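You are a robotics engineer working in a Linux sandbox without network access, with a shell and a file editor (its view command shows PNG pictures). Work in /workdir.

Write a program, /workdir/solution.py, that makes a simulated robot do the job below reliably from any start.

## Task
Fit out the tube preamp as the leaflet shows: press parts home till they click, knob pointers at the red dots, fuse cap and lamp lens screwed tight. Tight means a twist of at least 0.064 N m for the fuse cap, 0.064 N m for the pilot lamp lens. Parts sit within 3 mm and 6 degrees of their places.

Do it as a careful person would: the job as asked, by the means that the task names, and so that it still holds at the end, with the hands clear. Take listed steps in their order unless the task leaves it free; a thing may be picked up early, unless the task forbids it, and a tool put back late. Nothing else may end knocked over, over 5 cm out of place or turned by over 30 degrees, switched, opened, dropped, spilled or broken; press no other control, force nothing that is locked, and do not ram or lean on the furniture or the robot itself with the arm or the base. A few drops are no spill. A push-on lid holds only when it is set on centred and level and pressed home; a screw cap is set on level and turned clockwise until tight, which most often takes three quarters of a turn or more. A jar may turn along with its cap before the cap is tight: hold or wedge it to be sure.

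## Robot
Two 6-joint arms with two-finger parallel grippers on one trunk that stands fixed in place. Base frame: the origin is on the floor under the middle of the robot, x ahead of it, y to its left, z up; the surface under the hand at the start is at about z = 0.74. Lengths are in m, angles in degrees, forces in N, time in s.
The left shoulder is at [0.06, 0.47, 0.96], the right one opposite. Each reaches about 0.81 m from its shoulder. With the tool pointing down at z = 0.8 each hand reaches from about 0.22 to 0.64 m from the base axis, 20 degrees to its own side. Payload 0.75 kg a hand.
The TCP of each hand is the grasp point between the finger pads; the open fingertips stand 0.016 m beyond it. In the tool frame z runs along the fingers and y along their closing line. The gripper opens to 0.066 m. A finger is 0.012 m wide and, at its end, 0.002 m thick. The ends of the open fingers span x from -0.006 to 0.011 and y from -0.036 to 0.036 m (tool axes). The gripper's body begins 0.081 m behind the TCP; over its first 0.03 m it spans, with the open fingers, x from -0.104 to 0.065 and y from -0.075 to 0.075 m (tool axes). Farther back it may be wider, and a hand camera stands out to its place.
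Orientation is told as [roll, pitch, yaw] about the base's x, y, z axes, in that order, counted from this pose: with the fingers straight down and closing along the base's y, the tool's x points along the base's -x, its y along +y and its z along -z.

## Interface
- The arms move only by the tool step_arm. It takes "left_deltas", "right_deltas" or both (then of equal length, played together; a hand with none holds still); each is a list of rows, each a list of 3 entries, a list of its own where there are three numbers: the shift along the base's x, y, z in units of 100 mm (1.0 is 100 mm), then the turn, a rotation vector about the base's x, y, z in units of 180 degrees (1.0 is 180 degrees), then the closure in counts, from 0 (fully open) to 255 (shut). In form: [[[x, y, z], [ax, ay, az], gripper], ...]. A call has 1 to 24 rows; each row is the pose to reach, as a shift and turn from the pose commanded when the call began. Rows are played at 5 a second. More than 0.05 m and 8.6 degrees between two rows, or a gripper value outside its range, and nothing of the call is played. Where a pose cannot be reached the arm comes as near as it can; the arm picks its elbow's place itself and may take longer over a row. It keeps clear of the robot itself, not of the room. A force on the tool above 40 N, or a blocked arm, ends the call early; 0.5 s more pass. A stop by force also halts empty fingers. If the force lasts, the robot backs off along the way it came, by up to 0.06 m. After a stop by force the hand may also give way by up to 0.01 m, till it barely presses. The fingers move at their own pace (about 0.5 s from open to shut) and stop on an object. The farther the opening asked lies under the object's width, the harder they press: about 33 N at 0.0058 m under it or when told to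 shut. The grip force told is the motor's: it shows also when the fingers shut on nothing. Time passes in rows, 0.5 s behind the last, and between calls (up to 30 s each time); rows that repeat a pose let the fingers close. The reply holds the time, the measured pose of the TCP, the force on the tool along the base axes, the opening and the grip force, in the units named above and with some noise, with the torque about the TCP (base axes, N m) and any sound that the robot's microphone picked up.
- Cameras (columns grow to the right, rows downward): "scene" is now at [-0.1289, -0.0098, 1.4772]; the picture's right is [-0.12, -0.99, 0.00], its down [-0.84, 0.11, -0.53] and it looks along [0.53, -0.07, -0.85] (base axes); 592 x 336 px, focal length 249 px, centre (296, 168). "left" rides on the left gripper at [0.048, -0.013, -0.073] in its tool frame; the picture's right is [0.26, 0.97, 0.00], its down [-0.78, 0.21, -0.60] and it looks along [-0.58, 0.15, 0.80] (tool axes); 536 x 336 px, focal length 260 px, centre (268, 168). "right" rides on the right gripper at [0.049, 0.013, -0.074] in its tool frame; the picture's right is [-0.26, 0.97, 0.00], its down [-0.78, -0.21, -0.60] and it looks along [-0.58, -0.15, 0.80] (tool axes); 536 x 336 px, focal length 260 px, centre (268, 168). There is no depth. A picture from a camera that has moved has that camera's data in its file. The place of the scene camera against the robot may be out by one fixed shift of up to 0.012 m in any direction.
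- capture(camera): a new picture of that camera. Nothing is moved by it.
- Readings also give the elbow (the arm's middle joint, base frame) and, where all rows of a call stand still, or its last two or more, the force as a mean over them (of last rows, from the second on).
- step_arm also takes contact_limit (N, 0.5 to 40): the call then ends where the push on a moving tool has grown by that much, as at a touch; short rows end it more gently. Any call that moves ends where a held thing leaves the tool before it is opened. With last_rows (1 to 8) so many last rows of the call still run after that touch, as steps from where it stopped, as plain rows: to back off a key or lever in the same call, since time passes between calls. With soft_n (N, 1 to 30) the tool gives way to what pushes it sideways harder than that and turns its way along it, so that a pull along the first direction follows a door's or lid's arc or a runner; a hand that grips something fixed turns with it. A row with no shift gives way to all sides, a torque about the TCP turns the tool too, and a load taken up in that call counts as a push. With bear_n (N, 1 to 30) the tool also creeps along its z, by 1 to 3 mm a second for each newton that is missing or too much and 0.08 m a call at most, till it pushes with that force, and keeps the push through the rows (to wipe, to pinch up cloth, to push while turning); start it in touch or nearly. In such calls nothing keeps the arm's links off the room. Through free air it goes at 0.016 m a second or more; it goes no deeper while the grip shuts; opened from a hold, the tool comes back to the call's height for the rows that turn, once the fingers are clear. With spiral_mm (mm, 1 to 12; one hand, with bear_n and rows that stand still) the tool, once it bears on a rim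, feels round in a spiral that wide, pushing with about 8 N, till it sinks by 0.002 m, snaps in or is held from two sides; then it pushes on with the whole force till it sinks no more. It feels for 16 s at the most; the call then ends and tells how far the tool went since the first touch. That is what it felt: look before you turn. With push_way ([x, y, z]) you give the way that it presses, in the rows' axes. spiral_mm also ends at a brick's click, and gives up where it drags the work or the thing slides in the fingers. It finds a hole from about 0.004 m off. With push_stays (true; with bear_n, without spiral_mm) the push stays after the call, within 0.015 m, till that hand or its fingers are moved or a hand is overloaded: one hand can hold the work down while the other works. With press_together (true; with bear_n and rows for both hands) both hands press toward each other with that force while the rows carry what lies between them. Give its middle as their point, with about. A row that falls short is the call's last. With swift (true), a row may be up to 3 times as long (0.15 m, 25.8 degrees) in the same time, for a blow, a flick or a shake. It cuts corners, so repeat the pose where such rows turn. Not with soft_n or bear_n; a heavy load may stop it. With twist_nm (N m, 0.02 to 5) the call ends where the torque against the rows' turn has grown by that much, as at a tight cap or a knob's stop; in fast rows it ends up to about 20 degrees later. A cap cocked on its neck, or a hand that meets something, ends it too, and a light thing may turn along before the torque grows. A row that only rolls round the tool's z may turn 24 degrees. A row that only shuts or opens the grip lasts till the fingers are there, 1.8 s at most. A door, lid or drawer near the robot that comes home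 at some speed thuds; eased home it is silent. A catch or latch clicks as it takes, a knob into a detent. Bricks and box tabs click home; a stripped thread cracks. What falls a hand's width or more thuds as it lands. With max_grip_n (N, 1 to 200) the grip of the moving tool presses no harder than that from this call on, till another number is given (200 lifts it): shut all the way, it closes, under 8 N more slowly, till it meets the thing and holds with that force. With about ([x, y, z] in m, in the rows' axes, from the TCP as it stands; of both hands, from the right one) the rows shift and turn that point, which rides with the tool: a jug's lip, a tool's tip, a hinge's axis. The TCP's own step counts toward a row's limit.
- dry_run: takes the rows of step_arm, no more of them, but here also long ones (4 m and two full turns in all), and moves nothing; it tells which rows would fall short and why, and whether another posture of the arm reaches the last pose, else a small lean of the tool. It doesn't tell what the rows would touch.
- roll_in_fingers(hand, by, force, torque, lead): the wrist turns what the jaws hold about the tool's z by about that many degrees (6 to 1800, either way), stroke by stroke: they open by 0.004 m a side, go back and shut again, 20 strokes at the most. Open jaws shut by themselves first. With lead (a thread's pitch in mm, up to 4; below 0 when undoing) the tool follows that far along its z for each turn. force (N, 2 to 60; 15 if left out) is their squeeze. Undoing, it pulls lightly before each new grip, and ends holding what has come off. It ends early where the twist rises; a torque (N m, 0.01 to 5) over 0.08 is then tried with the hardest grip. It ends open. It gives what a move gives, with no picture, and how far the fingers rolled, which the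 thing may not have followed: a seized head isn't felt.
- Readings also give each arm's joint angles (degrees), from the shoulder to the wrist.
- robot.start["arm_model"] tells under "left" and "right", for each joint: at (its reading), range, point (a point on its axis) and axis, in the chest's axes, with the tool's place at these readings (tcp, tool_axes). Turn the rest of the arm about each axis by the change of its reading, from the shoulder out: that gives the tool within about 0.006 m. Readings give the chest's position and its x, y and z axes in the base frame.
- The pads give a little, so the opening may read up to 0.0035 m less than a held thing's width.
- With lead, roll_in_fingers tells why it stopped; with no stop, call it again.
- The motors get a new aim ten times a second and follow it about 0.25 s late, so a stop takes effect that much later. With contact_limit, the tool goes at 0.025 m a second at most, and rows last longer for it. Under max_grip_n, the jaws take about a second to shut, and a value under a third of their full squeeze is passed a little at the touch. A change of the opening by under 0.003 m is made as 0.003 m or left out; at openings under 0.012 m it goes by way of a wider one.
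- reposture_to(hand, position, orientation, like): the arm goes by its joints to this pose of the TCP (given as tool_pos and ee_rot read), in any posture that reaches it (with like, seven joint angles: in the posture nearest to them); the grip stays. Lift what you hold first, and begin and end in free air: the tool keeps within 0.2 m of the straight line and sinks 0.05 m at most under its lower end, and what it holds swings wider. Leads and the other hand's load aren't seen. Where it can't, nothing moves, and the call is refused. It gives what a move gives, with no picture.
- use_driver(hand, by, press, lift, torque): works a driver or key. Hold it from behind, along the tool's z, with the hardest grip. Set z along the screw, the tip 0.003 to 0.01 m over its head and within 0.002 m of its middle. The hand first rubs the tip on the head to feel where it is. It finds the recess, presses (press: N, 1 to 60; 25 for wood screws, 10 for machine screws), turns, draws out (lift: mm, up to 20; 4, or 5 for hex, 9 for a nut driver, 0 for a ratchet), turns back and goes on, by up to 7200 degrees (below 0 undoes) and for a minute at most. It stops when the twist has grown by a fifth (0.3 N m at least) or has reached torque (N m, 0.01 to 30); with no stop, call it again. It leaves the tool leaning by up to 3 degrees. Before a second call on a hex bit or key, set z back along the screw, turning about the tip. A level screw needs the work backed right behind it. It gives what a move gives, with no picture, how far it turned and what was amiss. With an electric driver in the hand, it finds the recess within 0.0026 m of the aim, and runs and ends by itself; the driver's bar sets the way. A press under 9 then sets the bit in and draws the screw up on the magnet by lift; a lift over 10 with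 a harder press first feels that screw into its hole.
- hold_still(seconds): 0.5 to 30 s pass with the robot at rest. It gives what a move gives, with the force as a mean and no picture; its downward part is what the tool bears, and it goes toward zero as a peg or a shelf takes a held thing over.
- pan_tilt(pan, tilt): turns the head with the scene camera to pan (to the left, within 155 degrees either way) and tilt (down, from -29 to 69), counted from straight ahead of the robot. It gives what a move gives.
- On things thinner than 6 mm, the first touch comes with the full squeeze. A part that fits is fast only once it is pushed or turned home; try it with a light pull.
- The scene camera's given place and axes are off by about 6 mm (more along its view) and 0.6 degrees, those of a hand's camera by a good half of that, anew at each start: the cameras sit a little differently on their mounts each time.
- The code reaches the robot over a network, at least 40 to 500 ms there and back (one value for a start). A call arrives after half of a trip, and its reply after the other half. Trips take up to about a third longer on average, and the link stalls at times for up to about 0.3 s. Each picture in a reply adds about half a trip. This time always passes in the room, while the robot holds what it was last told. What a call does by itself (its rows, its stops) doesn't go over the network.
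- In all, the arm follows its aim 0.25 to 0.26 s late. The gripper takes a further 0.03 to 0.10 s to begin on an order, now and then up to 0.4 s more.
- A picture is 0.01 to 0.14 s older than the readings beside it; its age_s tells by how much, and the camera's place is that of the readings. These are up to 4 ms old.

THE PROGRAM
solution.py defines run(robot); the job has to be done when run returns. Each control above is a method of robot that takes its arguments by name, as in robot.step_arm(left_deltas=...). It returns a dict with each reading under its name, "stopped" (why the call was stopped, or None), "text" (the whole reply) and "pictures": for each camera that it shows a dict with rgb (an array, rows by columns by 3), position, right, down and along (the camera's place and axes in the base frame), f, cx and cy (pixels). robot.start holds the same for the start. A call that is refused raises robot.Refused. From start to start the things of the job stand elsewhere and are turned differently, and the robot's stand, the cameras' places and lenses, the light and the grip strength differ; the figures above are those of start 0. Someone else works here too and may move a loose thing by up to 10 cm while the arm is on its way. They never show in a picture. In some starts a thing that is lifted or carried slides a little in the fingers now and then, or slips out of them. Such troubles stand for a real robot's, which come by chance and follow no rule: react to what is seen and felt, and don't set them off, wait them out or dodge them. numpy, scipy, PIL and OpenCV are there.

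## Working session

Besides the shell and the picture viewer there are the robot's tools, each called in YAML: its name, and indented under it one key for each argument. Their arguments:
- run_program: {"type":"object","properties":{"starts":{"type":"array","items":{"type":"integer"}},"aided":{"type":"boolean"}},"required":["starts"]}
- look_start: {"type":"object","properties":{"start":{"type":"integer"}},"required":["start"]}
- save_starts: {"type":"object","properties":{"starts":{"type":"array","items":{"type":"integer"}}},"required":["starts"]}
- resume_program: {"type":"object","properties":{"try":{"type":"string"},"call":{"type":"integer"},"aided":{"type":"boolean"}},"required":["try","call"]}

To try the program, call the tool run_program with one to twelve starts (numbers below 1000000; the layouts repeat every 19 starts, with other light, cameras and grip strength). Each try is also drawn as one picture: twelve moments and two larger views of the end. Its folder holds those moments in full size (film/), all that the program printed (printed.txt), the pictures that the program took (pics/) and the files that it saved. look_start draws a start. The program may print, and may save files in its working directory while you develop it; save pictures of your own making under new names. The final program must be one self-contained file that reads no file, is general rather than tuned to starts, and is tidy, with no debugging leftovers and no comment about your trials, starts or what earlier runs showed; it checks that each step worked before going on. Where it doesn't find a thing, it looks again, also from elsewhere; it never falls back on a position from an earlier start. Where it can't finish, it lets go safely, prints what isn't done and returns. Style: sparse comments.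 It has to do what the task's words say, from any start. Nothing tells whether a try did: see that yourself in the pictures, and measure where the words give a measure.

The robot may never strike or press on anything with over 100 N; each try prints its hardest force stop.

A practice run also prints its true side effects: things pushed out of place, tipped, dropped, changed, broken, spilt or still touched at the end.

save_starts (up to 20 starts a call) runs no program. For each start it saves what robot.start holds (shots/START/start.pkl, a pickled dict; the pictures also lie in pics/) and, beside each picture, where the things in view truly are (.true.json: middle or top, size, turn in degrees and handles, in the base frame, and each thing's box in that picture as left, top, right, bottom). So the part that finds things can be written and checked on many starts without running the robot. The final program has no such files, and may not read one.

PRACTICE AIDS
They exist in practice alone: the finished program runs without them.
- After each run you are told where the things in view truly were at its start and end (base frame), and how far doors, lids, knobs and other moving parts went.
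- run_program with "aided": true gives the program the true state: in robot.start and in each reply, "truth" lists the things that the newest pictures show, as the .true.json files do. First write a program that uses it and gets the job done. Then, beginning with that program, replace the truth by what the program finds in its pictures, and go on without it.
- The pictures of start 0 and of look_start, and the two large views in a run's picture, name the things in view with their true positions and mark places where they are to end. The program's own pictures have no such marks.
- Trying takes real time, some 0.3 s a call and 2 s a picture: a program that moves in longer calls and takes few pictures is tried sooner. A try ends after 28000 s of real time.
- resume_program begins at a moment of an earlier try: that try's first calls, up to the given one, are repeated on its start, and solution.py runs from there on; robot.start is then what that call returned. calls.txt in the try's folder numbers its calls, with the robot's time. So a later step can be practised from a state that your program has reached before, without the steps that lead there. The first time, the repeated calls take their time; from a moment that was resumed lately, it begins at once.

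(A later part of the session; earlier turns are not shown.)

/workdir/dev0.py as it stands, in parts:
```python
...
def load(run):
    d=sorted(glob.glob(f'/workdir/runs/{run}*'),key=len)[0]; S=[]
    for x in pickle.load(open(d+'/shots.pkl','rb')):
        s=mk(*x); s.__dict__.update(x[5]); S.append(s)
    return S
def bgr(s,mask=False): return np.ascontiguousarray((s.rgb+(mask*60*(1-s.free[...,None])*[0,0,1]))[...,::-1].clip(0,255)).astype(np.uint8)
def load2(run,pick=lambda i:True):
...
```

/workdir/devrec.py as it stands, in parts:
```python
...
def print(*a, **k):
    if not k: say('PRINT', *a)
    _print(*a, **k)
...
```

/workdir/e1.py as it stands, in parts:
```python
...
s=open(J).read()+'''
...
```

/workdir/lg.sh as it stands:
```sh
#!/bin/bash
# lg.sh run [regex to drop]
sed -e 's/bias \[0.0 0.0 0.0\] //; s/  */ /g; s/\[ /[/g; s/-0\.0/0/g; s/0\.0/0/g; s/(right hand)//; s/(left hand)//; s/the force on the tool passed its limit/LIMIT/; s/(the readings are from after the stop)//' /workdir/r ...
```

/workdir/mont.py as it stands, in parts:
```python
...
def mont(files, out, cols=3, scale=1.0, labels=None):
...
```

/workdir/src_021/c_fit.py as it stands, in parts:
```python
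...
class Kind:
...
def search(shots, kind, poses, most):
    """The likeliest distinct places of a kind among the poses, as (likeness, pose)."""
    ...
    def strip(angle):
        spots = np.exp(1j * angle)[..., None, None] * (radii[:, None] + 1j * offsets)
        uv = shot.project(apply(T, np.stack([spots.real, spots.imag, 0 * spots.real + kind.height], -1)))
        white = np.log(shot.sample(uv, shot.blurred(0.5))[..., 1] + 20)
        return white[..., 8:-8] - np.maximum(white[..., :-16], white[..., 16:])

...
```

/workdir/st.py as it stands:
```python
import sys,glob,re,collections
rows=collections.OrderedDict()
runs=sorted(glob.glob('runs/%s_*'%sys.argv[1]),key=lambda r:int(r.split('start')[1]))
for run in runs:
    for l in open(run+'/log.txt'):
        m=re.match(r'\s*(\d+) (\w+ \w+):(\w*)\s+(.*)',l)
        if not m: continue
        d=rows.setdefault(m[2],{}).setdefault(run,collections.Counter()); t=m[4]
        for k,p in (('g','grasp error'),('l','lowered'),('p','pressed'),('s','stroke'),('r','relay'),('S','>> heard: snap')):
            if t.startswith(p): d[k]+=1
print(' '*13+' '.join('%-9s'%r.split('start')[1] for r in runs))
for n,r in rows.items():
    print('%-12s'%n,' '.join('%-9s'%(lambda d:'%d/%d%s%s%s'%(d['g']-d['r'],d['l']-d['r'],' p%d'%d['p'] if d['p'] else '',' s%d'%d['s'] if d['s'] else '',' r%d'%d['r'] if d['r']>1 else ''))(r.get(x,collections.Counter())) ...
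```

```bash
cd /workdir && for d in runs/02[01]_*; do for k in "lens POWER" "cap FUSE"; do echo -n "${d:5} ${k:0:4} "; grep "$k:screw" $d/log.txt | grep -E "stroke|inspect" | grep -v HARD | sed -e 's/.*stroke \[\([^]]*\)\].*/\1|/; s/.*inspect [0-9.]* \[\([^]]*\)\].*/ I \1/' | sed 's/\.0//g; s/  */ /g' | tr -d '\n'; echo; done; done
```

```text
020_start1 lens  4 -5 3| 2 -4 2|2 3 5|-2 1 4| 4 2 -4| 1 1 -4| 2 -2 1| 2 -2 -2| 0 -3 24|20 5 21|23 6 22| I 0.5 -0.2 -0.6 I 0.7 -0.4 -0.8 I 0.6 -0.1 -0.8
020_start1 cap  2 6 5|1 2 2|6 8 2|4 2 3| 4 1 -1|5 5 0|1 3 2|-0 2 6| 5 -1 13|30 24 7|34 23 10| I -0.4 -0.4 0 I -0.8 -0.2 0.6 I -0.8 -0.1 0.6
020_start21 lens  2 -4 -3| 2 -2 -3| 2 -1 2|-1 1 -3| 0 -1 -0| 2 -5 3|0 3 0| 2 -2 2|-1 1 10|33 24 13|35 25 14| I -0.1 0.1 -0.2
020_start21 cap  1 2 3|-1 5 6|5 7 5|-0 2 3|3 4 3|-2 -0 5|5 2 6|4 5 5| 4 -0 14|35 23 19|39 24 19| I -1.7 0.6 0.5
020_start22 lens -1 -4 -0|-5 -0 3|-3 -0 8|-1 -0 1|-3 4 -0|-2 2 1|-2 -2 -1|-5 -3 3|-2 3 14|24 20 12|27 23 10| I -0 -0.1 0
020_start22 cap  5 4 6| 7 1 -0|4 6 3|2 1 2| 5 4 -2|6 3 2|3 6 5|-0 5 3| 3 3 12|28 14 7|31 17 10| I -0.3 -0 0.7
020_start24 lens -5 3 7|3 2 3|-5 1 -1|-4 1 4|-6 5 5|-5 5 3|-2 4 -2|-2 4 2|-2 3 13|28 18 13|29 21 14| I -1.2 0.4 1.7
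020_start24 cap  0 4 6|6 4 2|4 2 6|9 3 8|4 2 0| 4 -0 4|5 5 6|5 1 4| 5 5 14|33 23 13|33 20 15| I -1.6 0.6 -0.5
020_start25 lens -0 4 5|-1 1 3|-2 -1 1|1 2 7| 0 4 -0|2 0 4|-3 1 3|3 4 3| 1 5 18|30 23 10|29 18 14| I 0.7 -0.2 -0.6
020_start25 cap  5 4 5|1 3 6|1 8 4|2 8 4|-0 -2 -1|1 3 5|3 3 5| 0 4 -2| 2 -4 14|32 20 13|34 28 12| I -1.2 1.5 1.2
020_start26 lens 0 2 7|-4 2 4| 3 11 6|-1 3 1|3 3 5|1 5 4|-1 6 2|2 1 1|-5 -1 7|12 33 21|11 26 16| I -0.1 0 -0.2
020_start26 cap   7 3 -2| 1 -0 4|-2 9 7| 4 2 -1|4 7 2|2 8 1|0 5 8|3 8 3| 1 8 15|31 24 10| I -0.7 0.8 0.7
020_start27 lens -4 -3 9|2 5 3|2 6 0|6 7 2| 2 -1 2| 8 4 -3|2 5 4|4 7 7| 1 -1 23|26 10 29|20 15 24| I 1.2 0 0.6
020_start27 cap  -3 3 7| 2 -0 -2|7 8 6|3 2 3|-1 3 -0| 4 10 1|2 1 5|8 4 8| 2 10 10|13 19 27| I -0.6 1.7 0.1
020_start28 lens -3 -4 2|-0 0 2| 2 11 4| 1 -2 -2|-1 -2 -2| 1 -4 0|-1 2 3|-6 0 3|-2 1 20|24 11 11|23 17 7| I 0.1 0.1 -0.4
020_start28 cap  8 3 7|1 5 1|-0 4 6|5 3 5| 4 -0 2| 0 5 -3|4 3 2|-1 5 0| 3 4 20|10 28 18| 5 11 5| I -1.1 -0.5 0.5
020_start29 lens -8 -3 4|-7 -2 -2|-3 -0 -1|-4 -1 -1|-5 -1 5| 2 -4 1|-9 -3 1|-2 -0 -0|-2 -1 17|33 22 20|25 20 15| I 0.5 -0.2 -0.5
020_start29 cap  3 4 7|1 3 3|5 9 2| 1 2 -2|6 1 2|5 3 6|2 5 1| 9 4 -0| 6 3 15|39 27 16| I -1.1 1.6 0.6
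020_start30 lens -3 -0 3|-4 -1 -2|-0 -1 3|-3 0 -1|-4 -6 1|-3 -4 -1|-6 -0 -2|-1 2 5|-4 -6 8|21 16 3|25 19 8| I -0 0 -0.1
020_start30 cap  -0 3 8|6 5 4|4 5 5|4 5 6|7 4 3|4 1 5|1 1 1|2 2 3| 2 4 24|28 19 8|26 19 9| I -1 1.3 0.3
020_start31 lens -4 3 2| 1 0 -3|-5 0 -5| 1 4 -1| 0 -1 1|-5 1 3| 3 -2 3|6 0 0| 0 0 17|26 24 12|31 17 14| I 0 0 -0.3
020_start31 cap   5 0 -2|-0 4 2|0 6 3| 1 0 -0|-1 0 -1|3 4 2|3 0 2|4 3 3| 1 2 15|29 24 14|30 15 16| I 0.5 0.7 0.2
020_start4 lens  3 -1 -1|-2 4 2|3 2 4| 2 -0 1|-0 -1 -1|1 4 3|1 1 7| 1 -0 3|-2 -0 13|30 17 24|30 18 22| I 0.1 -0 -0.3 I -0.6 0.2 1 I -0.3 0.2 0.3
020_start4 cap  1 1 4|-1 6 7|-1 5 4|9 4 5| 1 1 -0|-2 2 0|1 3 0|3 2 2| 3 0 15|38 21 16|35 28 12| I -0.6 -0.3 0 I -1.2 0.6 1.2 I -1 -0.1 0.2
021_start22 lens -1 1 2|-2 -3 5| 6 -0 5|-2 5 2|-0 -3 3|-7 2 6|-3 2 4|-2 -2 4|-1 -1 9|26 21 7|27 18 10| I 0.4 -0.2 -0.8
021_start22 cap   7 1 -2| 1 6 -1|1 5 7|-0 2 7|7 7 3|3 2 8|3 1 3| 5 0 -0| 0 6 12|18 27 17|17 23 12| I -0 -0.2 0.2
021_start27 lens  1 9 -5|-1 6 -1|4 7 5|-0 3 -3| 3 3 -5|3 8 2|1 4 8|10 -3 4| 1 1 19|25 25 11| I 0.6 -0.4 -0.8
021_start27 cap  1 9 5| 5 11 3| 4 14 3|-3 -1 2| 6 8 -3|7 6 1| 9 -1 10|2 1 2| 8 0 18|29 25 10| I -1.2 0.9 -0
021_start32 lens -4 -5 -1|-2 -1 1|-0 1 4|-2 1 -4|-3 -2 2|-1 4 2|-4 3 1|-2 3 -2|-1 -2 12|25 24 13|27 15 15| I -0.2 0.1 0.2
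021_start32 cap  0 6 2|5 2 4|4 2 5|3 2 3|6 2 4|4 4 6|5 5 7|5 3 8| 6 5 12|30 21 13| I -0.6 -0 1.3
021_start33 lens -1 0 4|-3 5 4|2 5 5|2 4 6|1 1 9|-1 4 -1|-1 1 4| 1 -1 4| 1 -0 13|27 24 20|29 23 1| I -0.5 0.3 0.8
021_start33 cap  3 1 3| 3 -2 4|8 9 5|2 8 8|-0 4 8| I -0.9 1 1.5
021_start34 lens -5 -3 -3| 0 1 -1|-2 -3 -2|-1 -1 -2| 2 0 -3|-4 -2 -5|-3 -7 -4|-4 1 6|-7 -2 10|31 18 12|30 18 12| I -0 -0.1 0.1
021_start34 cap  4 2 4|6 8 2|3 1 5|6 3 4| 6 4 -4|2 5 5| 2 -0 1|0 4 4|-3 4 15|35 23 19|34 25 17| I -0.7 0.2 0.8
021_start35 lens  3 -0 3|2 0 1|-1 1 2|2 3 2| 1 -2 1| 2 11 9|-1 1 2|1 4 7|4 2 6|13 26 20|12 34 24| I 1.8 -1.3 -1.9
021_start35 cap  -2 3 4|-2 1 3|3 8 5|3 8 1|5 7 5|3 1 3|3 4 4|4 3 5| 4 3 12|26 26 16|24 22 16| I -2 0.8 -0.6
021_start36 lens -1 -3 -1| 1 -1 -2|-7 1 -3| 2 -1 -2| 4 1 -3| 1 -4 -1|-5 -4 -5|-0 0 -1| 2 1 12|36 19 11|30 19 9| I 0.4 -0.3 -0.7
021_start36 cap  1 4 0|5 3 3|3 4 1|-0 -4 1| 5 5 -1|4 4 3|2 4 5| 5 -1 3| 4 5 12|35 24 21|35 23 17| I -0.5 0 1.5
021_start37 lens -5 -1 3| 1 -1 4|-4 -2 11| -5 -11 1|-1 -5 3| 3 -1 6| 1 -6 -5| -7 -11 -6|-3 -4 10|31 15 3|25 14 9| I -0.3 -0 0.4
021_start37 cap  3 4 5|-0 3 1|1 7 2|7 4 6| 7 -1 -1|5 3 4|3 4 5|6 4 2| 5 5 14|30 19 14|32 15 19| I -0.2 -0.2 0.6
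021_start38 lens  2 -0 3|-3 2 2| 3 -5 5|1 1 1|-1 -2 1|5 2 0|-2 3 1|-1 0 -1| 0 3 12|32 20 18|29 21 13| I 0.4 -0.2 -0.8
021_start38 cap  3 8 3|7 7 2|5 6 4|4 9 6|3 9 9|1 4 3| 3 5 10|4 3 1| 4 8 23|36 19 15| I 0.1 -0.5 0.1
021_start39 lens -1 -3 -4| 4 3 -3| 7 0 -6| 0 -0 -3|-3 -2 1|-1 -6 -0| 3 -4 3|-4 -6 1|-4 -3 13|29 19 10|30 22 13| I -1.4 0.6 1.6
021_start39 cap  5 5 3| 6 -1 9|5 1 6|-4 5 6| 3 11 2|1 6 2|3 3 1| 9 -1 6|10 4 21|32 24 16| I -0 -0.3 0.2
021_start40 lens  4 1 -3|1 1 3|-0 3 2|-1 -1 -1|-2 1 5|-7 6 3|5 0 6|-4 1 2|-2 5 18| 6 23 16|10 27 17| I 0.5 -0.2 -0.6
021_start40 cap  2 7 4|5 0 9|7 2 4|2 1 2|-0 5 2|0 5 6| 3 6 -3|7 2 5|-1 4 12|12 25 12|13 21 12| I -1.7 0.1 -0
021_start42 lens -2 3 -1|0 3 5| 2 6 -0| 4 -0 2|1 1 2|-4 2 5| 0 -2 2|-3 3 3| 1 2 14|27 18 15|29 22 12| I -0 -0 -0
021_start42 cap  -4 5 4|1 2 5| 0 1 -3| 3 -1 5| 4 4 -2| 2 4 -1|-1 4 1| 5 -1 2| 4 -0 11|31 20 8|29 19 11| I -0.5 0.1 1.2
```

```bash
cd /workdir && for s in 35 37 40 42 39; do echo == $s; ./lg.sh 021_start$s "zzz" 150 | grep -B2 -A7 "no longer" | grep -v "wall" | head -60; done
```

```text
== 35
 357 shiel V4:stock move left [-28 185 -6] h-90 t20 [0 -20 68] h-43 t20
 361 shiel V4:pre locate 04 [-0.1 -1.1 0.3] yaw 0 
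 361 shiel V4:pre PRINT V4: a tube shield is no longer where it was
 394 shiel V4:stock found 0.38 tube shield [-30 183.0 -50]
 394 shiel V4:stock move left [-30 186 -6] h-90 t20 [0 -20 68] h-43 t20
 399 shiel V4:pre locate 04 [-0.3 -1.0 0.3] yaw 0 
 399 shiel V4:pre PRINT V4: a tube shield is no longer where it was
 450 shiel V4:stock found 0.52 tube shield [152.0 -213.0 -50]
 450 shiel V4:stock relay right [88 -275 -6] h30 t12 [-186 -52 -18] h69 t12
 464 shiel V4:pre locate 0.89 [-1.3 -0.6 1.7] yaw 0 | err [-0.3 0.4 2.2] yaw 0 tilt 0
 466 shiel V4:at locate 1.12 [-0.2 -0.1 0.6] yaw 0 | err [-0.5 0.3 2.7] yaw 0 tilt 0
 466 shiel V4:at grasp error [0.1 -1.2 -3.4]
 470 shiel V4:at locate 1.07 [0 0 0.3] yaw 0 | err [-0.6 0.3 3.1] yaw 0 tilt 0
--
 809 lens POWER: move right [88 -336 -31] h20 t4 [-58 -83 21] h47 t4
 814 lens POWER:pre locate 03 [0.2 -0.1 0] yaw 0 
 814 lens POWER:pre PRINT POWER: a lamp lens is no longer where it was
 830 lens POWER:stock found 0.58 lamp lens [164.0 -302.0 -50]
 830 lens POWER:stock move right [161 -303 -32] h10 t24 [-60 -86 20] h57 t24
 834 lens POWER:pre locate 1.31 [-1.9 -1.2 1.1] yaw 0 
 837 lens POWER:at locate 1.11 [-0.1 0 0.1] yaw 0 
 837 lens POWER:at grasp error [0.5 2.0 0.9]
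 839 lens POWER:shut width 19.0
== 37
 393 shiel V4:stock move left [-31 184 -7] h-90 t24 [0 -19 67] h-52 t24
 397 shiel V4:pre locate 04 [-0.8 0.2 0.7] yaw 0 
 397 shiel V4:pre PRINT V4: a tube shield is no longer where it was
 453 shiel V4:stock found 0.57 tube shield [151.0 -275.0 -50]
 453 shiel V4:stock relay right [87 -276 -6] h30 t12 [-186 -51 -18] h47 t12
 467 shiel V4:pre locate 0.93 [0.3 0.7 -0.2] yaw 0 | err [2.1 2.3 0.3] yaw 0 tilt 0
 470 shiel V4:at locate 1.12 [-0.3 0.1 0.5] yaw 0 | err [1.8 2.4 0.8] yaw 0 tilt 0
 470 shiel V4:at grasp error [1.5 0 0.3]
 472 shiel V4:shut width 25.1
== 40
 353 shiel V4:stock move left [-122 125 -18] h0 t20 [0 -20 68] h-44 t20
 356 shiel V4:pre locate 0.17 [-0.4 -0.4 -0.4] yaw 0 
 356 shiel V4:pre PRINT V4: a tube shield is no longer where it was
 409 shiel V4:stock found 0.58 tube shield [150 -275.0 -50]
 409 shiel V4:stock relay right [86 -276 -6] h40 t8 [-186 -51 -18] h58 t8
 422 shiel V4:pre locate 1.08 [1.5 0.3 0.6] yaw 0 | err [0.5 0.3 1.1] yaw 0 tilt 0
 425 shiel V4:at locate 1.15 [-0.2 -0.1 0.2] yaw 0 | err [0.4 0.2 1.3] yaw 0 tilt 0
 425 shiel V4:at grasp error [1.2 0.5 -0.9]
 427 shiel V4:shut width 25.3
--
 776 lens POWER: move right [87 -335 -31] h20 t8 [-59 -84 21] h46 t8
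 781 lens POWER:pre locate 02 [-0.9 0.2 -0.3] yaw 0 
 781 lens POWER:pre PRINT POWER: a lamp lens is no longer where it was
 797 lens POWER:stock found 0.60 lamp lens [133.0 -311.0 -50]
 797 lens POWER:stock move right [131 -312 -31] h20 t16 [-59 -85 21] h56 t16
 800 lens POWER:pre locate 1.23 [-0.6 -0.5 0.7] yaw 0 
 803 lens POWER:at locate 1.17 [0 0 -0.2] yaw 0 
 803 lens POWER:at grasp error [-0.4 -1.0 -0.5]
 805 lens POWER:shut width 19.2
== 42
 342 shiel V4:stock move left [-36 186 -6] h-90 t20 [0 -20 68] h-45 t20
 346 shiel V4:pre locate 0.31 [-7.9 -23.4 0.4] yaw 0 
 346 shiel V4:pre PRINT V4: a tube shield is no longer where it was
 376 shiel V4:stock found 0.42 tube shield [-35.0 182.0 -50]
 376 shiel V4:stock move left [-35 185 -6] h-90 t20 [0 -20 68] h-35 t20
 382 shiel V4:pre locate 0.11 [-0.4 0.2 -0.6] yaw 0 
 382 shiel V4:pre PRINT V4: a tube shield is no longer where it was
 412 shiel V4:stock found 0.42 tube shield [-35.0 182.0 -50]
 412 shiel V4:stock move left [-35 185 -6] h-90 t20 [0 -20 68] h-45 t20
 417 shiel V4:pre locate 0.19 [-9.6 -22.7 -0.1] yaw 0 
 417 shiel V4:pre PRINT V4: a tube shield is no longer where it was
 447 shiel V4:stock found 0.42 tube shield [-34.0 182.0 -50]
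 447 shiel V4:stock move left [-34 185 -6] h-90 t20 [0 -20 68] h-35 t20
 452 shiel V4:pre locate 0.17 [-6.7 -21.5 -0.3] yaw 0 
 452 shiel V4:pre PRINT V4: a tube shield is no longer where it was
 498 shiel V4:stock found 0.55 tube shield [151.0 -274.0 -50]
 498 shiel V4:stock relay right [87 -275 -6] h40 t8 [-185 -51 -18] h68 t8
 510 shiel V4:pre locate 1.12 [1.7 0.8 1.3] yaw 0 | err [3.0 2.8 1.8] yaw -0 tilt 0
 513 shiel V4:at locate 1.00 [-0.2 -0.5 0.5] yaw 0 | err [2.8 2.2 2.3] yaw -0 tilt 0
 513 shiel V4:at grasp error [-1.7 -1.0 -3.9]
 516 shiel V4:at locate 0.99 [-0.1 0 0.2] yaw 0 | err [2.7 2.2 2.5] yaw -0 tilt 0
== 39
1076 knob GAIN2: move right [15 -218 -28] h50 t28 [-64 17 26] h50 t28
1079 knob GAIN2:pre locate 02 [-0.2 0.2 -0.4] yaw 0 
1079 knob GAIN2:pre PRINT GAIN 2: a gain knob is no longer where it was
1093 knob GAIN2:stock found 0.53 gain knob [-46.0 -210 -50]
1093 knob GAIN2:stock move right [-49 -212 -28] h40 t28 [-65 17 26] h43 t28
1097 knob GAIN2:pre locate 1.20 [-1.5 1.3 0.4] yaw -3 | err [1.5 -0.7 0.9] yaw -3 tilt 0
1101 knob GAIN2:at locate 1.18 [0.3 0.3 -0.5] yaw -2 | err [1.7 -0.4 0.4] yaw -3 tilt 0
1101 knob GAIN2:at grasp error [-1.1 1.2 1.7]
1102 knob GAIN2:shut width 26.3
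```

```bash
cd /workdir && python3 - <<'F'
import pickle,numpy as np,glob,collections
np.set_printoptions(precision=1,suppress=True,linewidth=200)
for d in sorted(glob.glob('runs/021_*')):
    L=pickle.load(open(d+'/log.pkl','rb')); m={}
    for e in L:
        a=np.degrees(e['aims']); k=e['side'][0]+' '+e['tag'].split(':')[0]+(':stock' if 'stock' in e['tag'] else '')
        m[k]=min(m.get(k,99),a[:,4].min())
    print(d[5:],{k:round(v) for k,v in m.items() if v<22})
F
grep -h "found" runs/02[01]_*/log.txt | sed 's/.*found //' | python3 -c "
import sys,re,collections,numpy as np
D=collections.defaultdict(list)
for l in sys.stdin:
    m=re.match(r'([\d.]+) (.*?) \[(.*)\]',l)
    if m: D[m[2]].append((float(m[1]),m[3]))
for k,v in D.items():
    v.sort(); print(k,len(v),'median',v[len(v)//2][0],[(a,re.sub(r'\.0| +',' ',b).split()) for a,b in v[:12]])
" | sed "s/'//g"
```

```text
021_start22 {'l recti RECTIF': 18, 'l tube V4': 20, 'r shiel V2': 17, 'r shiel V1': -7, 'r fuse FUSE': -15}
021_start27 {'l recti RECTIF': 15, 'l tube V4': 17}
021_start32 {'l recti RECTIF': 18, 'l tube V4': 21, 'r shiel V1': 8}
021_start33 {'l tube V4': 17, 'r shiel V1': 9}
021_start34 {'r shiel V1': 9}
021_start35 {'l tube V4': 21, 'r shiel V1': 5}
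021_start36 {'r shiel V2': 21, 'r shiel V1': 1}
021_start37 {'l recti RECTIF': 21, 'r shiel V2': 21, 'r shiel V1': 8}
021_start38 {'r shiel V1': 18}
021_start39 {'l tube V4': 20, 'r shiel V1': 14, 'r knob GAIN2': 17}
021_start40 {'l tube V4': 17, 'r shiel V1': 9}
021_start42 {'r shiel V2': 21, 'r shiel V1': 1}
input transformer 51 median 0.71 [(0.58, [102.2, 302.3, -43]), (0.6, [103.2, 226.3, -43]), (0.61, [89, 230, -43]), (0.63, [90, 230, -43]), (0.65, [89, 230, -43]), (0.66, [89, 230, -43]), (0.66, [89, 230, -43]), (0.66, [89, 231, -43]), (0.67, [89, 305, -43]), (0.67, [90, 305, -43]), (0.68, [89, 230, -43]), (0.68, [89, 230, -43])]
rectifier 59 median 0.52 [(0.41, [154, 268, -43]), (0.45, [153, 268, -43]), (0.46, [153, 269, -43]), (0.46, [167.5, 264.5, -43]), (0.47, [151, 268, -43]), (0.47, [152, 268, -43]), (0.47, [152, 268, -43]), (0.49, [153, 268, -43]), (0.49, [167.7, 264.5, -43]), (0.5, [150, 269, -43]), (0.5, [150, 269, -43]), (0.5, [152, 269, -43])]
small tube 96 median 0.48 [(0.38, [-40, 300, -43]), (0.4, [-39, 236, -43]), (0.4, [-42, 234, -43]), (0.41, [-41, 235, -43]), (0.42, [21, 236, -43]), (0.42, [-40, 301, -43]), (0.42, [-41, 299, -43]), (0.42, [-41, 300, -43]), (0.43, [-40, 235, -43]), (0.43, [-40, 235, -43]), (0.43, [-40, 300, -43]), (0.43, [-40, 300, -43])]
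tube shield 104 median 0.6 [(0.34, [335.1, 179.5, -50]), (0.35, [-119, 125, -62]), (0.35, [310.9, 190.7, -50]), (0.37, [-31, 181, -50]), (0.38, [-28, 182, -50]), (0.38, [-30, 183, -50]), (0.4, [-36, 183, -50]), (0.42, [-34, 182, -50]), (0.42, [-35, 182, -50]), (0.42, [-35, 182, -50]), (0.51, [149, -275, -50]), (0.52, [148, -275, -50])]
fuse cap 24 median 0.62 [(0.58, [14, -335, -50]), (0.58, [15, -335, -50]), (0.59, [14, -335, -50]), (0.59, [16, -335, -50]), (0.6, [14, -335, -50]), (0.61, [15, -335, -50]), (0.61, [15, -335, -50]), (0.62, [15, -334, -50]), (0.62, [15, -335, -50]), (0.62, [15, -335, -50]), (0.62, [15, -335, -50]), (0.62, [15, -335, -50])]
level knob 50 median 0.63 [(0.54, [-51, -275, -50]), (0.55, [12, -275, -50]), (0.55, [14, -275, -50]), (0.56, [13, -275, -50]), (0.56, [-48, -276, -50]), (0.57, [16, -276, -50]), (0.57, [-49, -276, -50]), (0.57, [-50, -276, -50]), (0.57, [-51, -274, -50]), (0.57, [-51, -275, -50]), (0.58, [15, -274, -50]), (0.58, [15, -275, -50])]
gain knob 51 median 0.53 [(0.39, [-51, -217, -50]), (0.39, [-246.2, -24.5, -62]), (0.42, [-50, -213, -50]), (0.42, [-50, -214, -50]), (0.42, [-51, -213, -50]), (0.43, [-48, -215, -50]), (0.43, [-48, -215, -50]), (0.43, [-51, -213, -50]), (0.44, [-49, -214, -50]), (0.44, [-50, -214, -50]), (0.44, [-50, -217, -50]), (0.45, [-48, -213, -50])]
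lamp lens 26 median 0.57 [(0.52, [89, -337, -50]), (0.53, [88, -335, -50]), (0.54, [87, -336, -50]), (0.54, [88, -334, -50]), (0.54, [89, -334, -50]), (0.54, [89, -336, -50]), (0.54, [90, -336, -50]), (0.56, [87, -335, -50]), (0.56, [88, -335, -50]), (0.56, [91, -334, -50]), (0.57, [88, -336, -50]), (0.57, [88, -336, -50])]
fuse 24 median 0.53 [(0.49, [-48, -335, -50]), (0.49, [-48, -336, -50]), (0.51, [-48, -334, -50]), (0.51, [-50, -334, -50]), (0.51, [-50, -335, -50]), (0.51, [-50, -335, -50]), (0.51, [-51, -335, -50]), (0.51, [-51, -335, -50]), (0.52, [-49, -336, -50]), (0.52, [-50, -335, -50]), (0.52, [-50, -335, -50]), (0.53, [-49, -336, -50])]
```

```bash
cd /workdir && python3 - <<'F'
import re,glob
for d in sorted(glob.glob('runs/02[01]_*')):
    prev=None
    for l in open(d+'/log.txt'):
        m=re.search(r'load [\d.]+ [\d.]+ moved \[(.*?)\]',l)
        if m:
            v=[float(x) for x in m[1].split()]
            if ':high' in l and prev and ':shut' in prev and (v[0]**2+v[1]**2)**.5>3.5:
                f=lambda s:re.sub(r' +',' ',s.strip())
                print(d[5:],f(l)[:150],'<<',f(prev).split('|')[-1][-16:] if '|' in prev else '')
            prev=l
F
```

```text
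021_start37 187 recti RECTIF:high load 0.92 0.43 moved [ 5.1 7.0 -0.0] tilt 1 yaw -1 bias [0.0 0.0 0.0] | err [-0.2 0.5 1.7] yaw 5 tilt 2 << .9] yaw 0 tilt 0
021_start37 573 shiel V3:high load 1.38 0.44 moved [2.1 3.6 0.4] tilt 1 yaw 7 bias [ 0.1 -0.0 -0.1] | err [-0.2 -1.3 0.4] yaw 4 tilt 0 << 5] yaw -2 tilt 0
```

```bash
cd /workdir && ./lg.sh 021_start37 "zzz" 150 | grep -E ":shut load|:high load" | sed 's/bias \[[^]]*\]//' | cut -c1-125; python3 - <<'F'
import re,glob
for d in sorted(glob.glob('runs/0[12]*_*')):
    prev=None
    try: L=open(d+'/log.txt').readlines()
    except: continue
    for l in L:
        if 'left the fingers' in l or 'thud' in l: print(d,l[:150].strip())
F
```

```text
 109 trans INPUT2:shut load 1.53 1.49 moved [0 0 0] tilt 0 yaw 0 | err [-2.9 1.8 -0.8] yaw 0 tilt 0
 117 trans INPUT2:high load 1.37 1.34 moved [0 0 0] tilt 0 yaw -0 | err [-1.2 0.9 -0.6] yaw -1 tilt 0
 141 trans INPUT1:shut load 1.52 1.46 moved [0 0 0] tilt 0 yaw 0 | err [-2.9 1.3 -1.7] yaw 0 tilt 1
 147 trans INPUT1:high load 1.45 1.42 moved [0 0 0] tilt 0 yaw 0 | err [-1.3 1.0 -0.9] yaw 0 tilt 1
 178 recti RECTIF:shut load 1.40 1.22 moved [0.4 0.5 0.7] tilt 1 yaw 0 | err [-4.1 2.3 -0.9] yaw 0 tilt 0
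 187 recti RECTIF:high load 0.92 0.43 moved [5.1 7.0 0] tilt 1 yaw -1 | err [-0.2 0.5 1.7] yaw 5 tilt 2
 214 tube V4:shut load 1.25 1.08 moved [0.1 -0.7 0] tilt 0 yaw -0 | err [-2.2 -0.5 -0.1] yaw -1 tilt 0
 223 tube V4:high load 1.03 1.00 moved [0 0 0] tilt 1 yaw -22  | err [-0.1 -0.8 0.4] yaw -23 tilt 1
 247 tube V3:shut load 1.34 1.32 moved [0 0 0] tilt 0 yaw 0  | err [-2.2 -0.6 0.4] yaw 1 tilt 0
 254 tube V3:high load 0.89 0.81 moved [0 0 0] tilt 0 yaw -19  | err [-0.3 -0.4 0.6] yaw -14 tilt 0
 288 tube V2:shut load 1.30 0.97 moved [0.5 -0.6 0.2] tilt 1 yaw -0 | err [-2.7 1.9 -1.3] yaw 0 tilt 1
 296 tube V2:high load 0.91 0.87 moved [0 0 0] tilt 0 yaw -35  | err [-0.8 0.7 0] yaw -36 tilt 1
 324 tube V1:shut load 1.22 0.91 moved [0.2 -1.4 0] tilt 1 yaw -0 | err [-2.2 2.3 -1.0] yaw 0 tilt 1
 330 tube V1:high load 0.87 0.82 moved [0 0 0] tilt 0 yaw -31  | err [-0.8 -0.1 -0.5] yaw -29 tilt 1
 472 shiel V4:shut load 1.46 1.31 moved [0.8 0.2 1.1] tilt 1 yaw 0 | err [2.3 1.5 -0.6] yaw 0 tilt 0
 484 shiel V4:high load 1.36 1.36 moved [0 0 0] tilt 0 yaw 17  | err [0.1 -1.4 0.2] yaw 17 tilt 1
 507 shiel V4:shut load 1.44 1.29 moved [0.7 -0.1 0.4] tilt 1 yaw 17  | err [0 -1.4 -0.2] yaw 17 tilt 0
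 514 shiel V4:high load 1.45 1.45 moved [0 0 0] tilt 2 yaw 35 | err [0.3 1.2 0.1] yaw 35 tilt 2
 562 shiel V3:shut load 1.39 1.32 moved [0 0 0] tilt 0 yaw -0 | err [1.5 2.5 -0.5] yaw -2 tilt 0
 573 shiel V3:high load 1.38 0.44 moved [2.1 3.6 0.4] tilt 1 yaw 7  | err [-0.2 -1.3 0.4] yaw 4 tilt 0
 595 shiel V3:shut load 1.52 1.38 moved [1.0 -0.2 0.9] tilt 1 yaw 7  | err [-1.4 -0.3 0.4] yaw 3 tilt 0
 602 shiel V3:high load 1.53 1.53 moved [0 0 0] tilt 2 yaw 28 | err [0.3 1.2 -0.5] yaw 24 tilt 3
 648 shiel V2:shut load 1.54 1.47 moved [0 0 0] tilt 0 yaw -0 | err [2.8 3.1 -0.6] yaw 0 tilt 0
 660 shiel V2:high load 1.38 0.70 moved [1.6 3.0 2.0] tilt 2 yaw 37  | err [0 -0.5 -0.1] yaw 39 tilt 1
 682 shiel V2:shut load 1.55 1.45 moved [-0.1 0 -0.2] tilt 0 yaw 37  | err [-0.7 0 0.4] yaw 38 tilt 0
 690 shiel V2:high load 1.01 0.98 moved [0 0 0] tilt 3 yaw 61  | err [0.8 0 -1.3] yaw 62 tilt 2
 732 shiel V1:shut load 1.46 1.11 moved [0.5 0.5 0.1] tilt 0 yaw 0 | err [1.1 2.6 -0.3] yaw -1 tilt 0
 744 shiel V1:high load 1.12 1.18 moved [0 0 0] tilt 0 yaw 18 | err [-0.2 -1.4 0.8] yaw 17 tilt 0
 766 shiel V1:shut load 1.49 1.38 moved [0 0.6 0.2] tilt 0 yaw 18  | err [-0.9 -1.3 0.8] yaw 17 tilt 0
 774 shiel V1:high load 0.62 0.59 moved [0 0 0] tilt 3 yaw 36  | err [-1.3 0.5 -0.3] yaw 36 tilt 3
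 812 fuse FUSE:shut load 0.72 0.55 moved [0.1 0 0] tilt 0 yaw -0 | err [4.3 0.4 -0.8] yaw 2 tilt 0
 819 fuse FUSE:high load 0.62 0.61 moved [0 0 0] tilt 1 yaw 22  | err [1.1 0 0.2] yaw 24 tilt 0
 838 lens POWER:shut load 1.15 0.86 moved [0.3 -1.2 -0.6] tilt 1 yaw 0 
 846 lens POWER:high load 1.05 0.97 moved [0 0 0] tilt 0 yaw 25  
1034 cap FUSE:shut load 1.23 1.05 moved [0.1 -1.5 -0.4] tilt 1 yaw -0 | err [2.3 1.1 0.2] yaw -1 tilt 0
1042 cap FUSE:high load 1.21 1.03 moved [-0.1 1.5 -0.9] tilt 1 yaw 23  | err [0.5 -1.0 1.7] yaw 25 tilt 0
1233 knob GAIN1:shut load 1.30 0.77 moved [-1.0 -0.6 0.5] tilt 0 yaw 0 | err [-3.9 0.6 1.8] yaw 1 tilt 0
1242 knob GAIN1:high load 1.47 1.47 moved [0 0 0] tilt 0 yaw 1 | err [-2.2 0.8 0.6] yaw 1 tilt 0
1262 knob GAIN1:shut load 1.49 1.41 moved [0 0 0] tilt 0 yaw 0  | err [-2.6 0.5 0.5] yaw 1 tilt 0
1269 knob GAIN1:high load 1.51 1.50 moved [0 0 0] tilt 1 yaw 0  | err [0.5 -0.3 0.4] yaw 1 tilt 0
1298 knob LEVEL1:shut load 1.33 1.24 moved [0 -0.2 0.4] tilt 0 yaw -0 | err [-3.6 0 1.0] yaw 0 tilt 0
1306 knob LEVEL1:high load 1.26 1.26 moved [0 0 0] tilt 0 yaw -1 | err [-2.1 0.8 0.1] yaw -1 tilt 0
1329 knob LEVEL1:shut load 1.35 1.21 moved [0.3 0.4 -0.2] tilt 0 yaw -3  | err [-2.4 0.8 0.2] yaw -1 tilt 0
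1336 knob LEVEL1:high load 1.20 1.14 moved [0 0 0] tilt 0 yaw 0  | err [-0.3 -0.4 -0.2] yaw 1 tilt 0
1361 knob GAIN2:shut load 1.36 1.34 moved [0 0 0] tilt 0 yaw 0 | err [-3.6 -0.6 1.1] yaw 1 tilt 0
1370 knob GAIN2:high load 1.34 1.33 moved [0 0 0] tilt 0 yaw 0 | err [-2.9 0.1 1.0] yaw 1 tilt 0
1390 knob GAIN2:shut load 1.53 1.53 moved [0 0 0] tilt 0 yaw -0  | err [-2.6 2.0 1.7] yaw 1 tilt 0
1397 knob GAIN2:high load 1.57 1.57 moved [0 0 0] tilt 0 yaw -0  | err [-0.9 0.6 0] yaw 1 tilt 0
1423 knob LEVEL2:shut load 1.40 1.27 moved [-0.2 -0.4 -0.5] tilt 1 yaw 1 | err [-3.4 0.5 0.3] yaw 1 tilt 1
1431 knob LEVEL2:high load 1.31 1.30 moved [0 0 0] tilt 0 yaw -0  | err [-0.6 0.5 0.1] yaw 0 tilt 0
```

```bash
cd /workdir && cat dev0.py | head -70; cat mont.py; ls runs/021_start37/pics | head -5; ls runs/021_start37
```

```text
import pickle,sys,json,glob,os
_f=sorted(glob.glob('/workdir/src/[a-y]_*.py'))
exec(compile(''.join(open(f).read() for f in _f),'all','exec'))
from mont import mont
from scipy.optimize import least_squares
np.set_printoptions(precision=2,suppress=True,linewidth=200)
def crop(sh,X,half,size=300,gamma=1,flip=True):
    """upright crop around point X; returns image and mapping"""
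    c=sh.project(np.array(X,float)); u=sh.project(np.array(X)+UP*.002)-c
    d=norm(np.array(X)-sh.camera[:3,3]); k=size/2/(half*sh.focal/d)
    a=np.arctan2(u[0],-u[1]) if flip and norm(u)>.3 else 0
    A=k*np.array([[np.cos(a),np.sin(a)],[-np.sin(a),np.cos(a)]]); M=np.c_[A,size/2-A@c]
    im=cv2.warpAffine((255*(sh.rgb/255)**gamma)[...,::-1],M,(size,size),flags=cv2.INTER_CUBIC).clip(0,255).astype(np.uint8)
    return np.ascontiguousarray(im),lambda uv: uv@A.T+M[:,2]
def dots(im,uv,col=(0,0,255),r=1):
    for p in uv.reshape(-1,2):
        if np.abs(p).max()<5000: cv2.circle(im,(int(p[0]*16),int(p[1]*16)),int(r*16),col,-1,cv2.LINE_AA,4)
def fit_rim(shots,x,y,z,r,halves='nf',reach=(3,2,1.5,1.2),minel=.35,fix=()):
    v=np.array([x,y,z,r],float)
    for R in reach:
        O=[]
        for sh in shots:
            if unit(sh.camera[:3,3]-v[:3]*MM)[2]<minel: continue
            own,uv,n=[a[0] for a in Shape([],[(0,v[3],halves)]).drawn(sh,pose(None,v[:3]*MM)[None])]
            s,g=nearest_edges(sh,uv,n,R); ok=g>10
            if ok.sum()>=3: O.append((sh,own[ok]/v[3],(uv+s[:,None,None]*n)[ok],n[ok]))
        v0=v.copy()
        f=lambda v: np.concatenate([((sh.project(o*v[3]+v[:3]*MM)-uv)*n).sum(-1).mean(1) for sh,o,uv,n in O]+[(v-v0)*[100*(i in fix) for i in range(4)]])
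        s=least_squares(f,v,loss='cauchy',f_scale=.25); v=s.x
    return v,len(O),np.median(np.abs(s.fun)).round(2)
def mk(rgb,f,c,cam,free,*a):
    s=Shot(dict(rgb=rgb,f=f,cx=c[0]+.5,cy=c[1]+.5),cam); s.free=np.float32(free); return s
def load(run):
    d=sorted(glob.glob(f'/workdir/runs/{run}*'),key=len)[0]; S=[]
    for x in pickle.load(open(d+'/shots.pkl','rb')):
        s=mk(*x); s.__dict__.update(x[5]); S.append(s)
    return S
def bgr(s,mask=False): return np.ascontiguousarray((s.rgb+(mask*60*(1-s.free[...,None])*[0,0,1]))[...,::-1].clip(0,255)).astype(np.uint8)
def load2(run,pick=lambda i:True):
    d=sorted(glob.glob(f'/workdir/runs/{run}*'),key=len)[0]; S=[]
    P=sorted(glob.glob(d+'/pics/*.png'),key=lambda p:int(os.path.basename(p).split('_')[0]))[3:]
    P=[p for p in P if 'scene' not in p]
    f=open(d+'/meta.pkl','rb'); A=[]
    try:
        while 1:
            x=pickle.load(f); A+=x if isinstance(x,list) else [x]
    except Exception: pass
    for k,(x,p) in enumerate(zip(A,P)):
        x[5]['k']=k
        if pick(x[5]):
            s=mk(cv2.imread(p)[...,::-1],x[1],x[2],x[3],np.unpackbits(x[4]).reshape(336,-1)); s.__dict__.update(x[5]); S.append(s)
    return S
def remask(s):
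    s.free[:]=1; mount=inv(s.tool)@s.model
    for side in (-1,1) if s.width>15*MM else ():
        c=(FINGER.reshape(-1,3)+[0,s.width/2,0])*[1,side,1]
        cv2.fillConvexPoly(s.free,cv2.convexHull(np.int32(s.project(c,mount))),0.)
def true_of(s,kind,T):
    W=s.__dict__.get('true',s.chassis); p=apply(T,UP*kind.height/2); best=None
    for t in s.truth or []:
        c=apply(inv(W),t['centre'])
        if kind.name.split()[-1][:4] in t['name'].replace('rectifier tube','rectifier') and ('shield' in t['name'])==(kind is SHIELD) and norm(c-p)<.025 and (best is None or norm(c-p)<norm(best[0]-p)): best=(c,t['tilt'],t['yaw'])
    return best
def unpack(d):
    s=Shot.__new__(Shot); s.__dict__.update(d); s.rgb=np.float32(s.rgb); s.free=np.ones(s.rgb.shape[:2],np.float32); s.blurs={}; s.camera=s.model.copy(); remask(s); return s
KIND={k.name:k for k in KINDS}
def runs(n): return sorted((os.path.basename(r) for r in glob.glob(f'/workdir/runs/{n}_*')),key=lambda r:int(r.split('start')[1]))
def load3(run,pick=lambda i:True):
    """shots with the camera corrected as the job did"""
    B=pickle.load(open(f'/workdir/runs/{run}/bias.pkl','rb')); S=load2(run+'/'[:0],pick)
import sys, cv2, numpy as np
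def mont(files, out, cols=3, scale=1.0, labels=None):
    ims=[cv2.imread(f) if isinstance(f,str) else f for f in files]
    ims=[cv2.resize(i,None,fx=scale,fy=scale,interpolation=cv2.INTER_CUBIC) for i in ims]
    h=max(i.shape[0] for i in ims); w=max(i.shape[1] for i in ims)
    rows=(len(ims)+cols-1)//cols
    M=np.zeros((rows*h,cols*w,3),np.uint8)
    for k,i in enumerate(ims):
        M[k//cols*h:k//cols*h+i.shape[0],k%cols*w:k%cols*w+i.shape[1]]=i
        if labels: cv2.putText(M,str(labels[k]),(k%cols*w+3,k//cols*h+14),0,0.5,(0,255,255),1)
    cv2.imwrite(out,M)
if __name__=='__main__':
    mont(sys.argv[4:],sys.argv[1],int(sys.argv[2]),float(sys.argv[3]),[f.split('/')[-1] for f in sys.argv[4:]])
000_left.json
000_left.png
000_right.json
000_right.png
000_scene.json
calls.txt
extra.pkl
film
film.png
log.pkl
log.txt
meta.pkl
pics
printed.txt
solution.py
```

```bash
cd /workdir && cat > t33.py <<'F'
from dev0 import *
ims=[];lab=[]
for run in ('021_start37','021_start32'):
    S=load2(run,lambda i:i['step'].startswith('recti') )
    for s in S:
        if s.tag in('shut','high','after','at'): ims.append(bgr(s)); lab.append(f'{run} {s.tag} {s.t:.0f}')
mont(ims[1:5]+ims[-4:],'v/a.png',3,labels=lab[1:5]+lab[-4:])
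F
python3 t33.py
```

```text
(no output)
```

View /workdir/v/a.png

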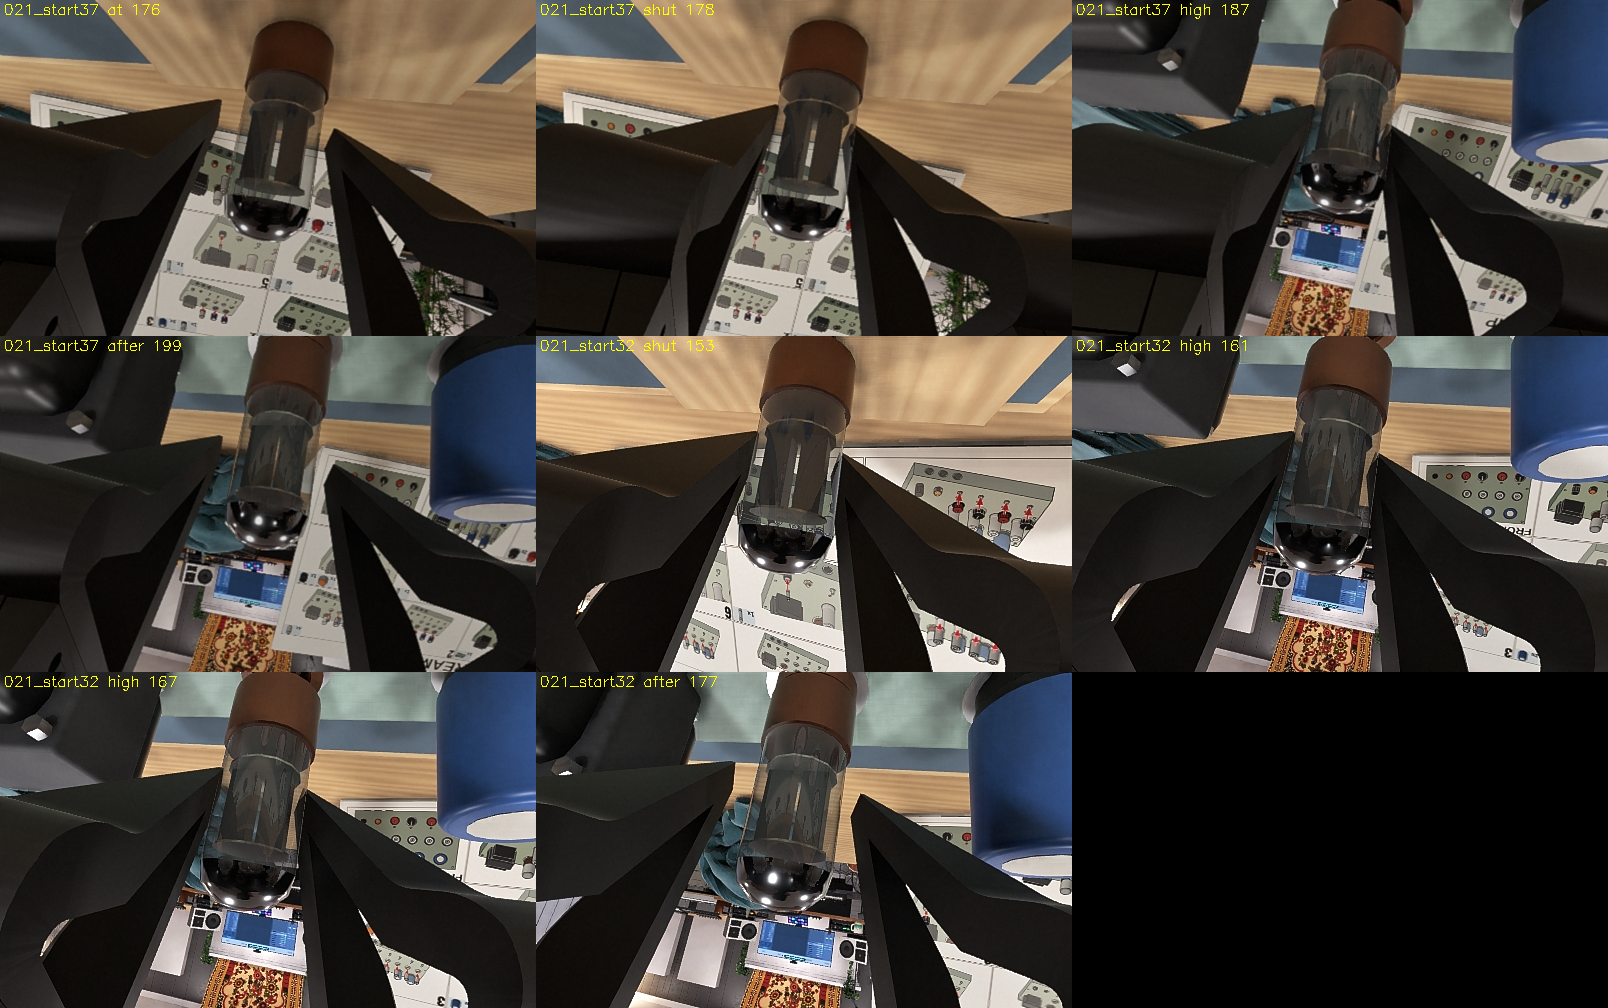

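```bash
cd /workdir && python3 st.py 021; ./lg.sh 021_start36 "zzz" 200 | grep -B8 -A6 "LIMIT"
```

```text
             22        27        32        33        34        35        36        37        38        39        40        42       
trans INPUT2 1/1       1/1       1/1       1/1       1/1       1/1       1/1       1/1       1/1       1/1       1/1       1/2      
trans INPUT1 1/2       2/1       1/2       1/1       3/1       1/1       1/1       1/1       1/1       1/1       1/1       1/2      
recti RECTIF 2/2       3/4 p1    1/2       1/2       1/1       2/2       3/1       2/1       1/1       2/2       1/1       3/2      
tube V4      2/2       3/3       1/1       1/1       1/1       2/1       2/1       1/1       1/2       2/1       1/1       2/1      
tube V3      1/1       2/1       1/1       1/1       1/1       1/1       1/2       1/1       2/1       1/1       1/1       2/1      
tube V2      2/1       2/1       1/2       1/2       1/1       1/1       2/1       3/1       1/1       1/1       1/1       2/1      
tube V1      2/1       1/1       1/1       2/1       3/4       2/1       1/1       2/1       1/1       2/1       1/1       1/1      
shiel V4     1/1 p1    1/1 p1    1/1 p1    2/1 p1    1/1 p1    2/1 p1    2/1 p1    1/1 p1    1/1 p1    1/1 p1    1/1 p1    2/1 p1   
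shiel V3     1/1 p1    1/1 p1    1/1 p1    2/1 p1    2/1 p1    4/1 p1    1/1 p1    1/1 p1    1/1 p1    1/1 p1    1/1 p1    2/1 p1   
shiel V2     1/1 p1    1/1 p1    1/1 p1    1/1 p1    1/1 p1    1/1 p1    1/1 p1    1/1 p1    1/1 p1    2/1 p1    2/1 p1    1/1 p1   
shiel V1     52/0      3/1 p1    1/1 p1    2/1 p1    1/1 p1    2/1 p1    1/1 p1    1/1 p1    2/1 p1    1/1 p1    3/1 p1    1/1 p1   
fuse FUSE    1/3       1/1       1/1       1/1       1/2       1/1       1/1       1/1       1/2       1/1       1/2       1/1      
lens POWER   3/1 s11   3/1 s10   1/2 s11   1/1 s11   1/4 s11   1/1 s11   2/1 s11   1/1 s11   2/1 s11   1/1 s11   1/1 s11   1/1 s11  
cap FUSE     2/3 s11   3/1 s10   2/1 s10   1/1 s5    2/2 s11   1/1 s11   1/4 s11   1/1 s11   1/1 s10   1/2 s10   2/3 s11   1/1 s11  
knob GAIN1   49/0      1/2 p1    -1/-1 r3  1/1       1/2 p1    1/1       2/2 p1    1/1       1/2 p1    2/1       2/1       2/4 p1   
knob LEVEL1  52/0      1/1       2/2 p1    1/1       1/1 p1    1/1       1/2 p1    1/1       1/1       1/1       1/1       1/1      
knob GAIN2   56/0      2/1       1/1       1/1       1/2 p1    1/4 p1    1/4 p1    1/1       1/1 p1    1/1 p1    1/1 p1    1/2 p1   
knob LEVEL2  1/1 p1    2/1       1/2 p1    1/4 p1    1/2 p1    1/1       1/1       1/1       1/1       3/1       2/1       1/1      
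1162 knob GAIN2:down lowered [0.7 1.7 1.4] tilt 1.1 F [-4.9 -6.3 9.9]
1164 knob GAIN2:down nudged [0.1 0.6 10.2] F [6.1 6.4 13.3]
1165 knob GAIN2:high load 1.55 1.55 moved [0 0 0] tilt 2 yaw 1 bias [0.8 -0.1 -1.0] | err [-1.9 -1.4 -0.3] yaw 0 tilt 2
1167 knob GAIN2:down lowered [1.5 1.0 0.5] tilt 1.8 F [-15.8 -20 6.4]
1169 knob GAIN2:down nudged [1.7 1.4 9.6] F [-12.8 -15.8 5.4]
1170 knob GAIN2:high load 1.53 1.52 moved [0 0 0] tilt 2 yaw -0 bias [0.8 0.1 -0.2] | err [-1.1 -1.1 0.4] yaw 0 tilt 2
1173 knob GAIN2:down lowered [0.1 0.5 0.8] tilt 0.3 F [-16.0 -21.2 9.0]
1175 knob GAIN2:down nudged [-0.7 -1.4 6.7] F [-3.9 -4.6 2.6]
1186 knob GAIN2:down >> the right tool went since the first touch: [0008, 001, 0002] / stopped in row 2 : LIMIT at 40 N ;=
1186 knob GAIN2:down load 1.43 1.41 moved [0 0 0] tilt 1 yaw 1 bias [0.7 0.3 0.2] | err [-1.0 -1.3 0.9] yaw 1 tilt 1
1186 knob GAIN2:down entered [-0.5 -0.3 1.4] F [10.6 14.0 5.1]
1188 knob GAIN2:after inspect 0.59 [0.6 0.3 0.5] yaw 1.6 | err [-0.1 0.1 0] yaw 1 tilt 0
1191 knob GAIN2:press goal right [-64 17 39] h52 t28
1195 knob GAIN2:press touch [1.4 -1.0 0.9] [-5.0 -6.1 3.8]
1197 knob GAIN2:press push 8 [-63.5 15.3 38.8] [5.5 6.7 11.6]
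```

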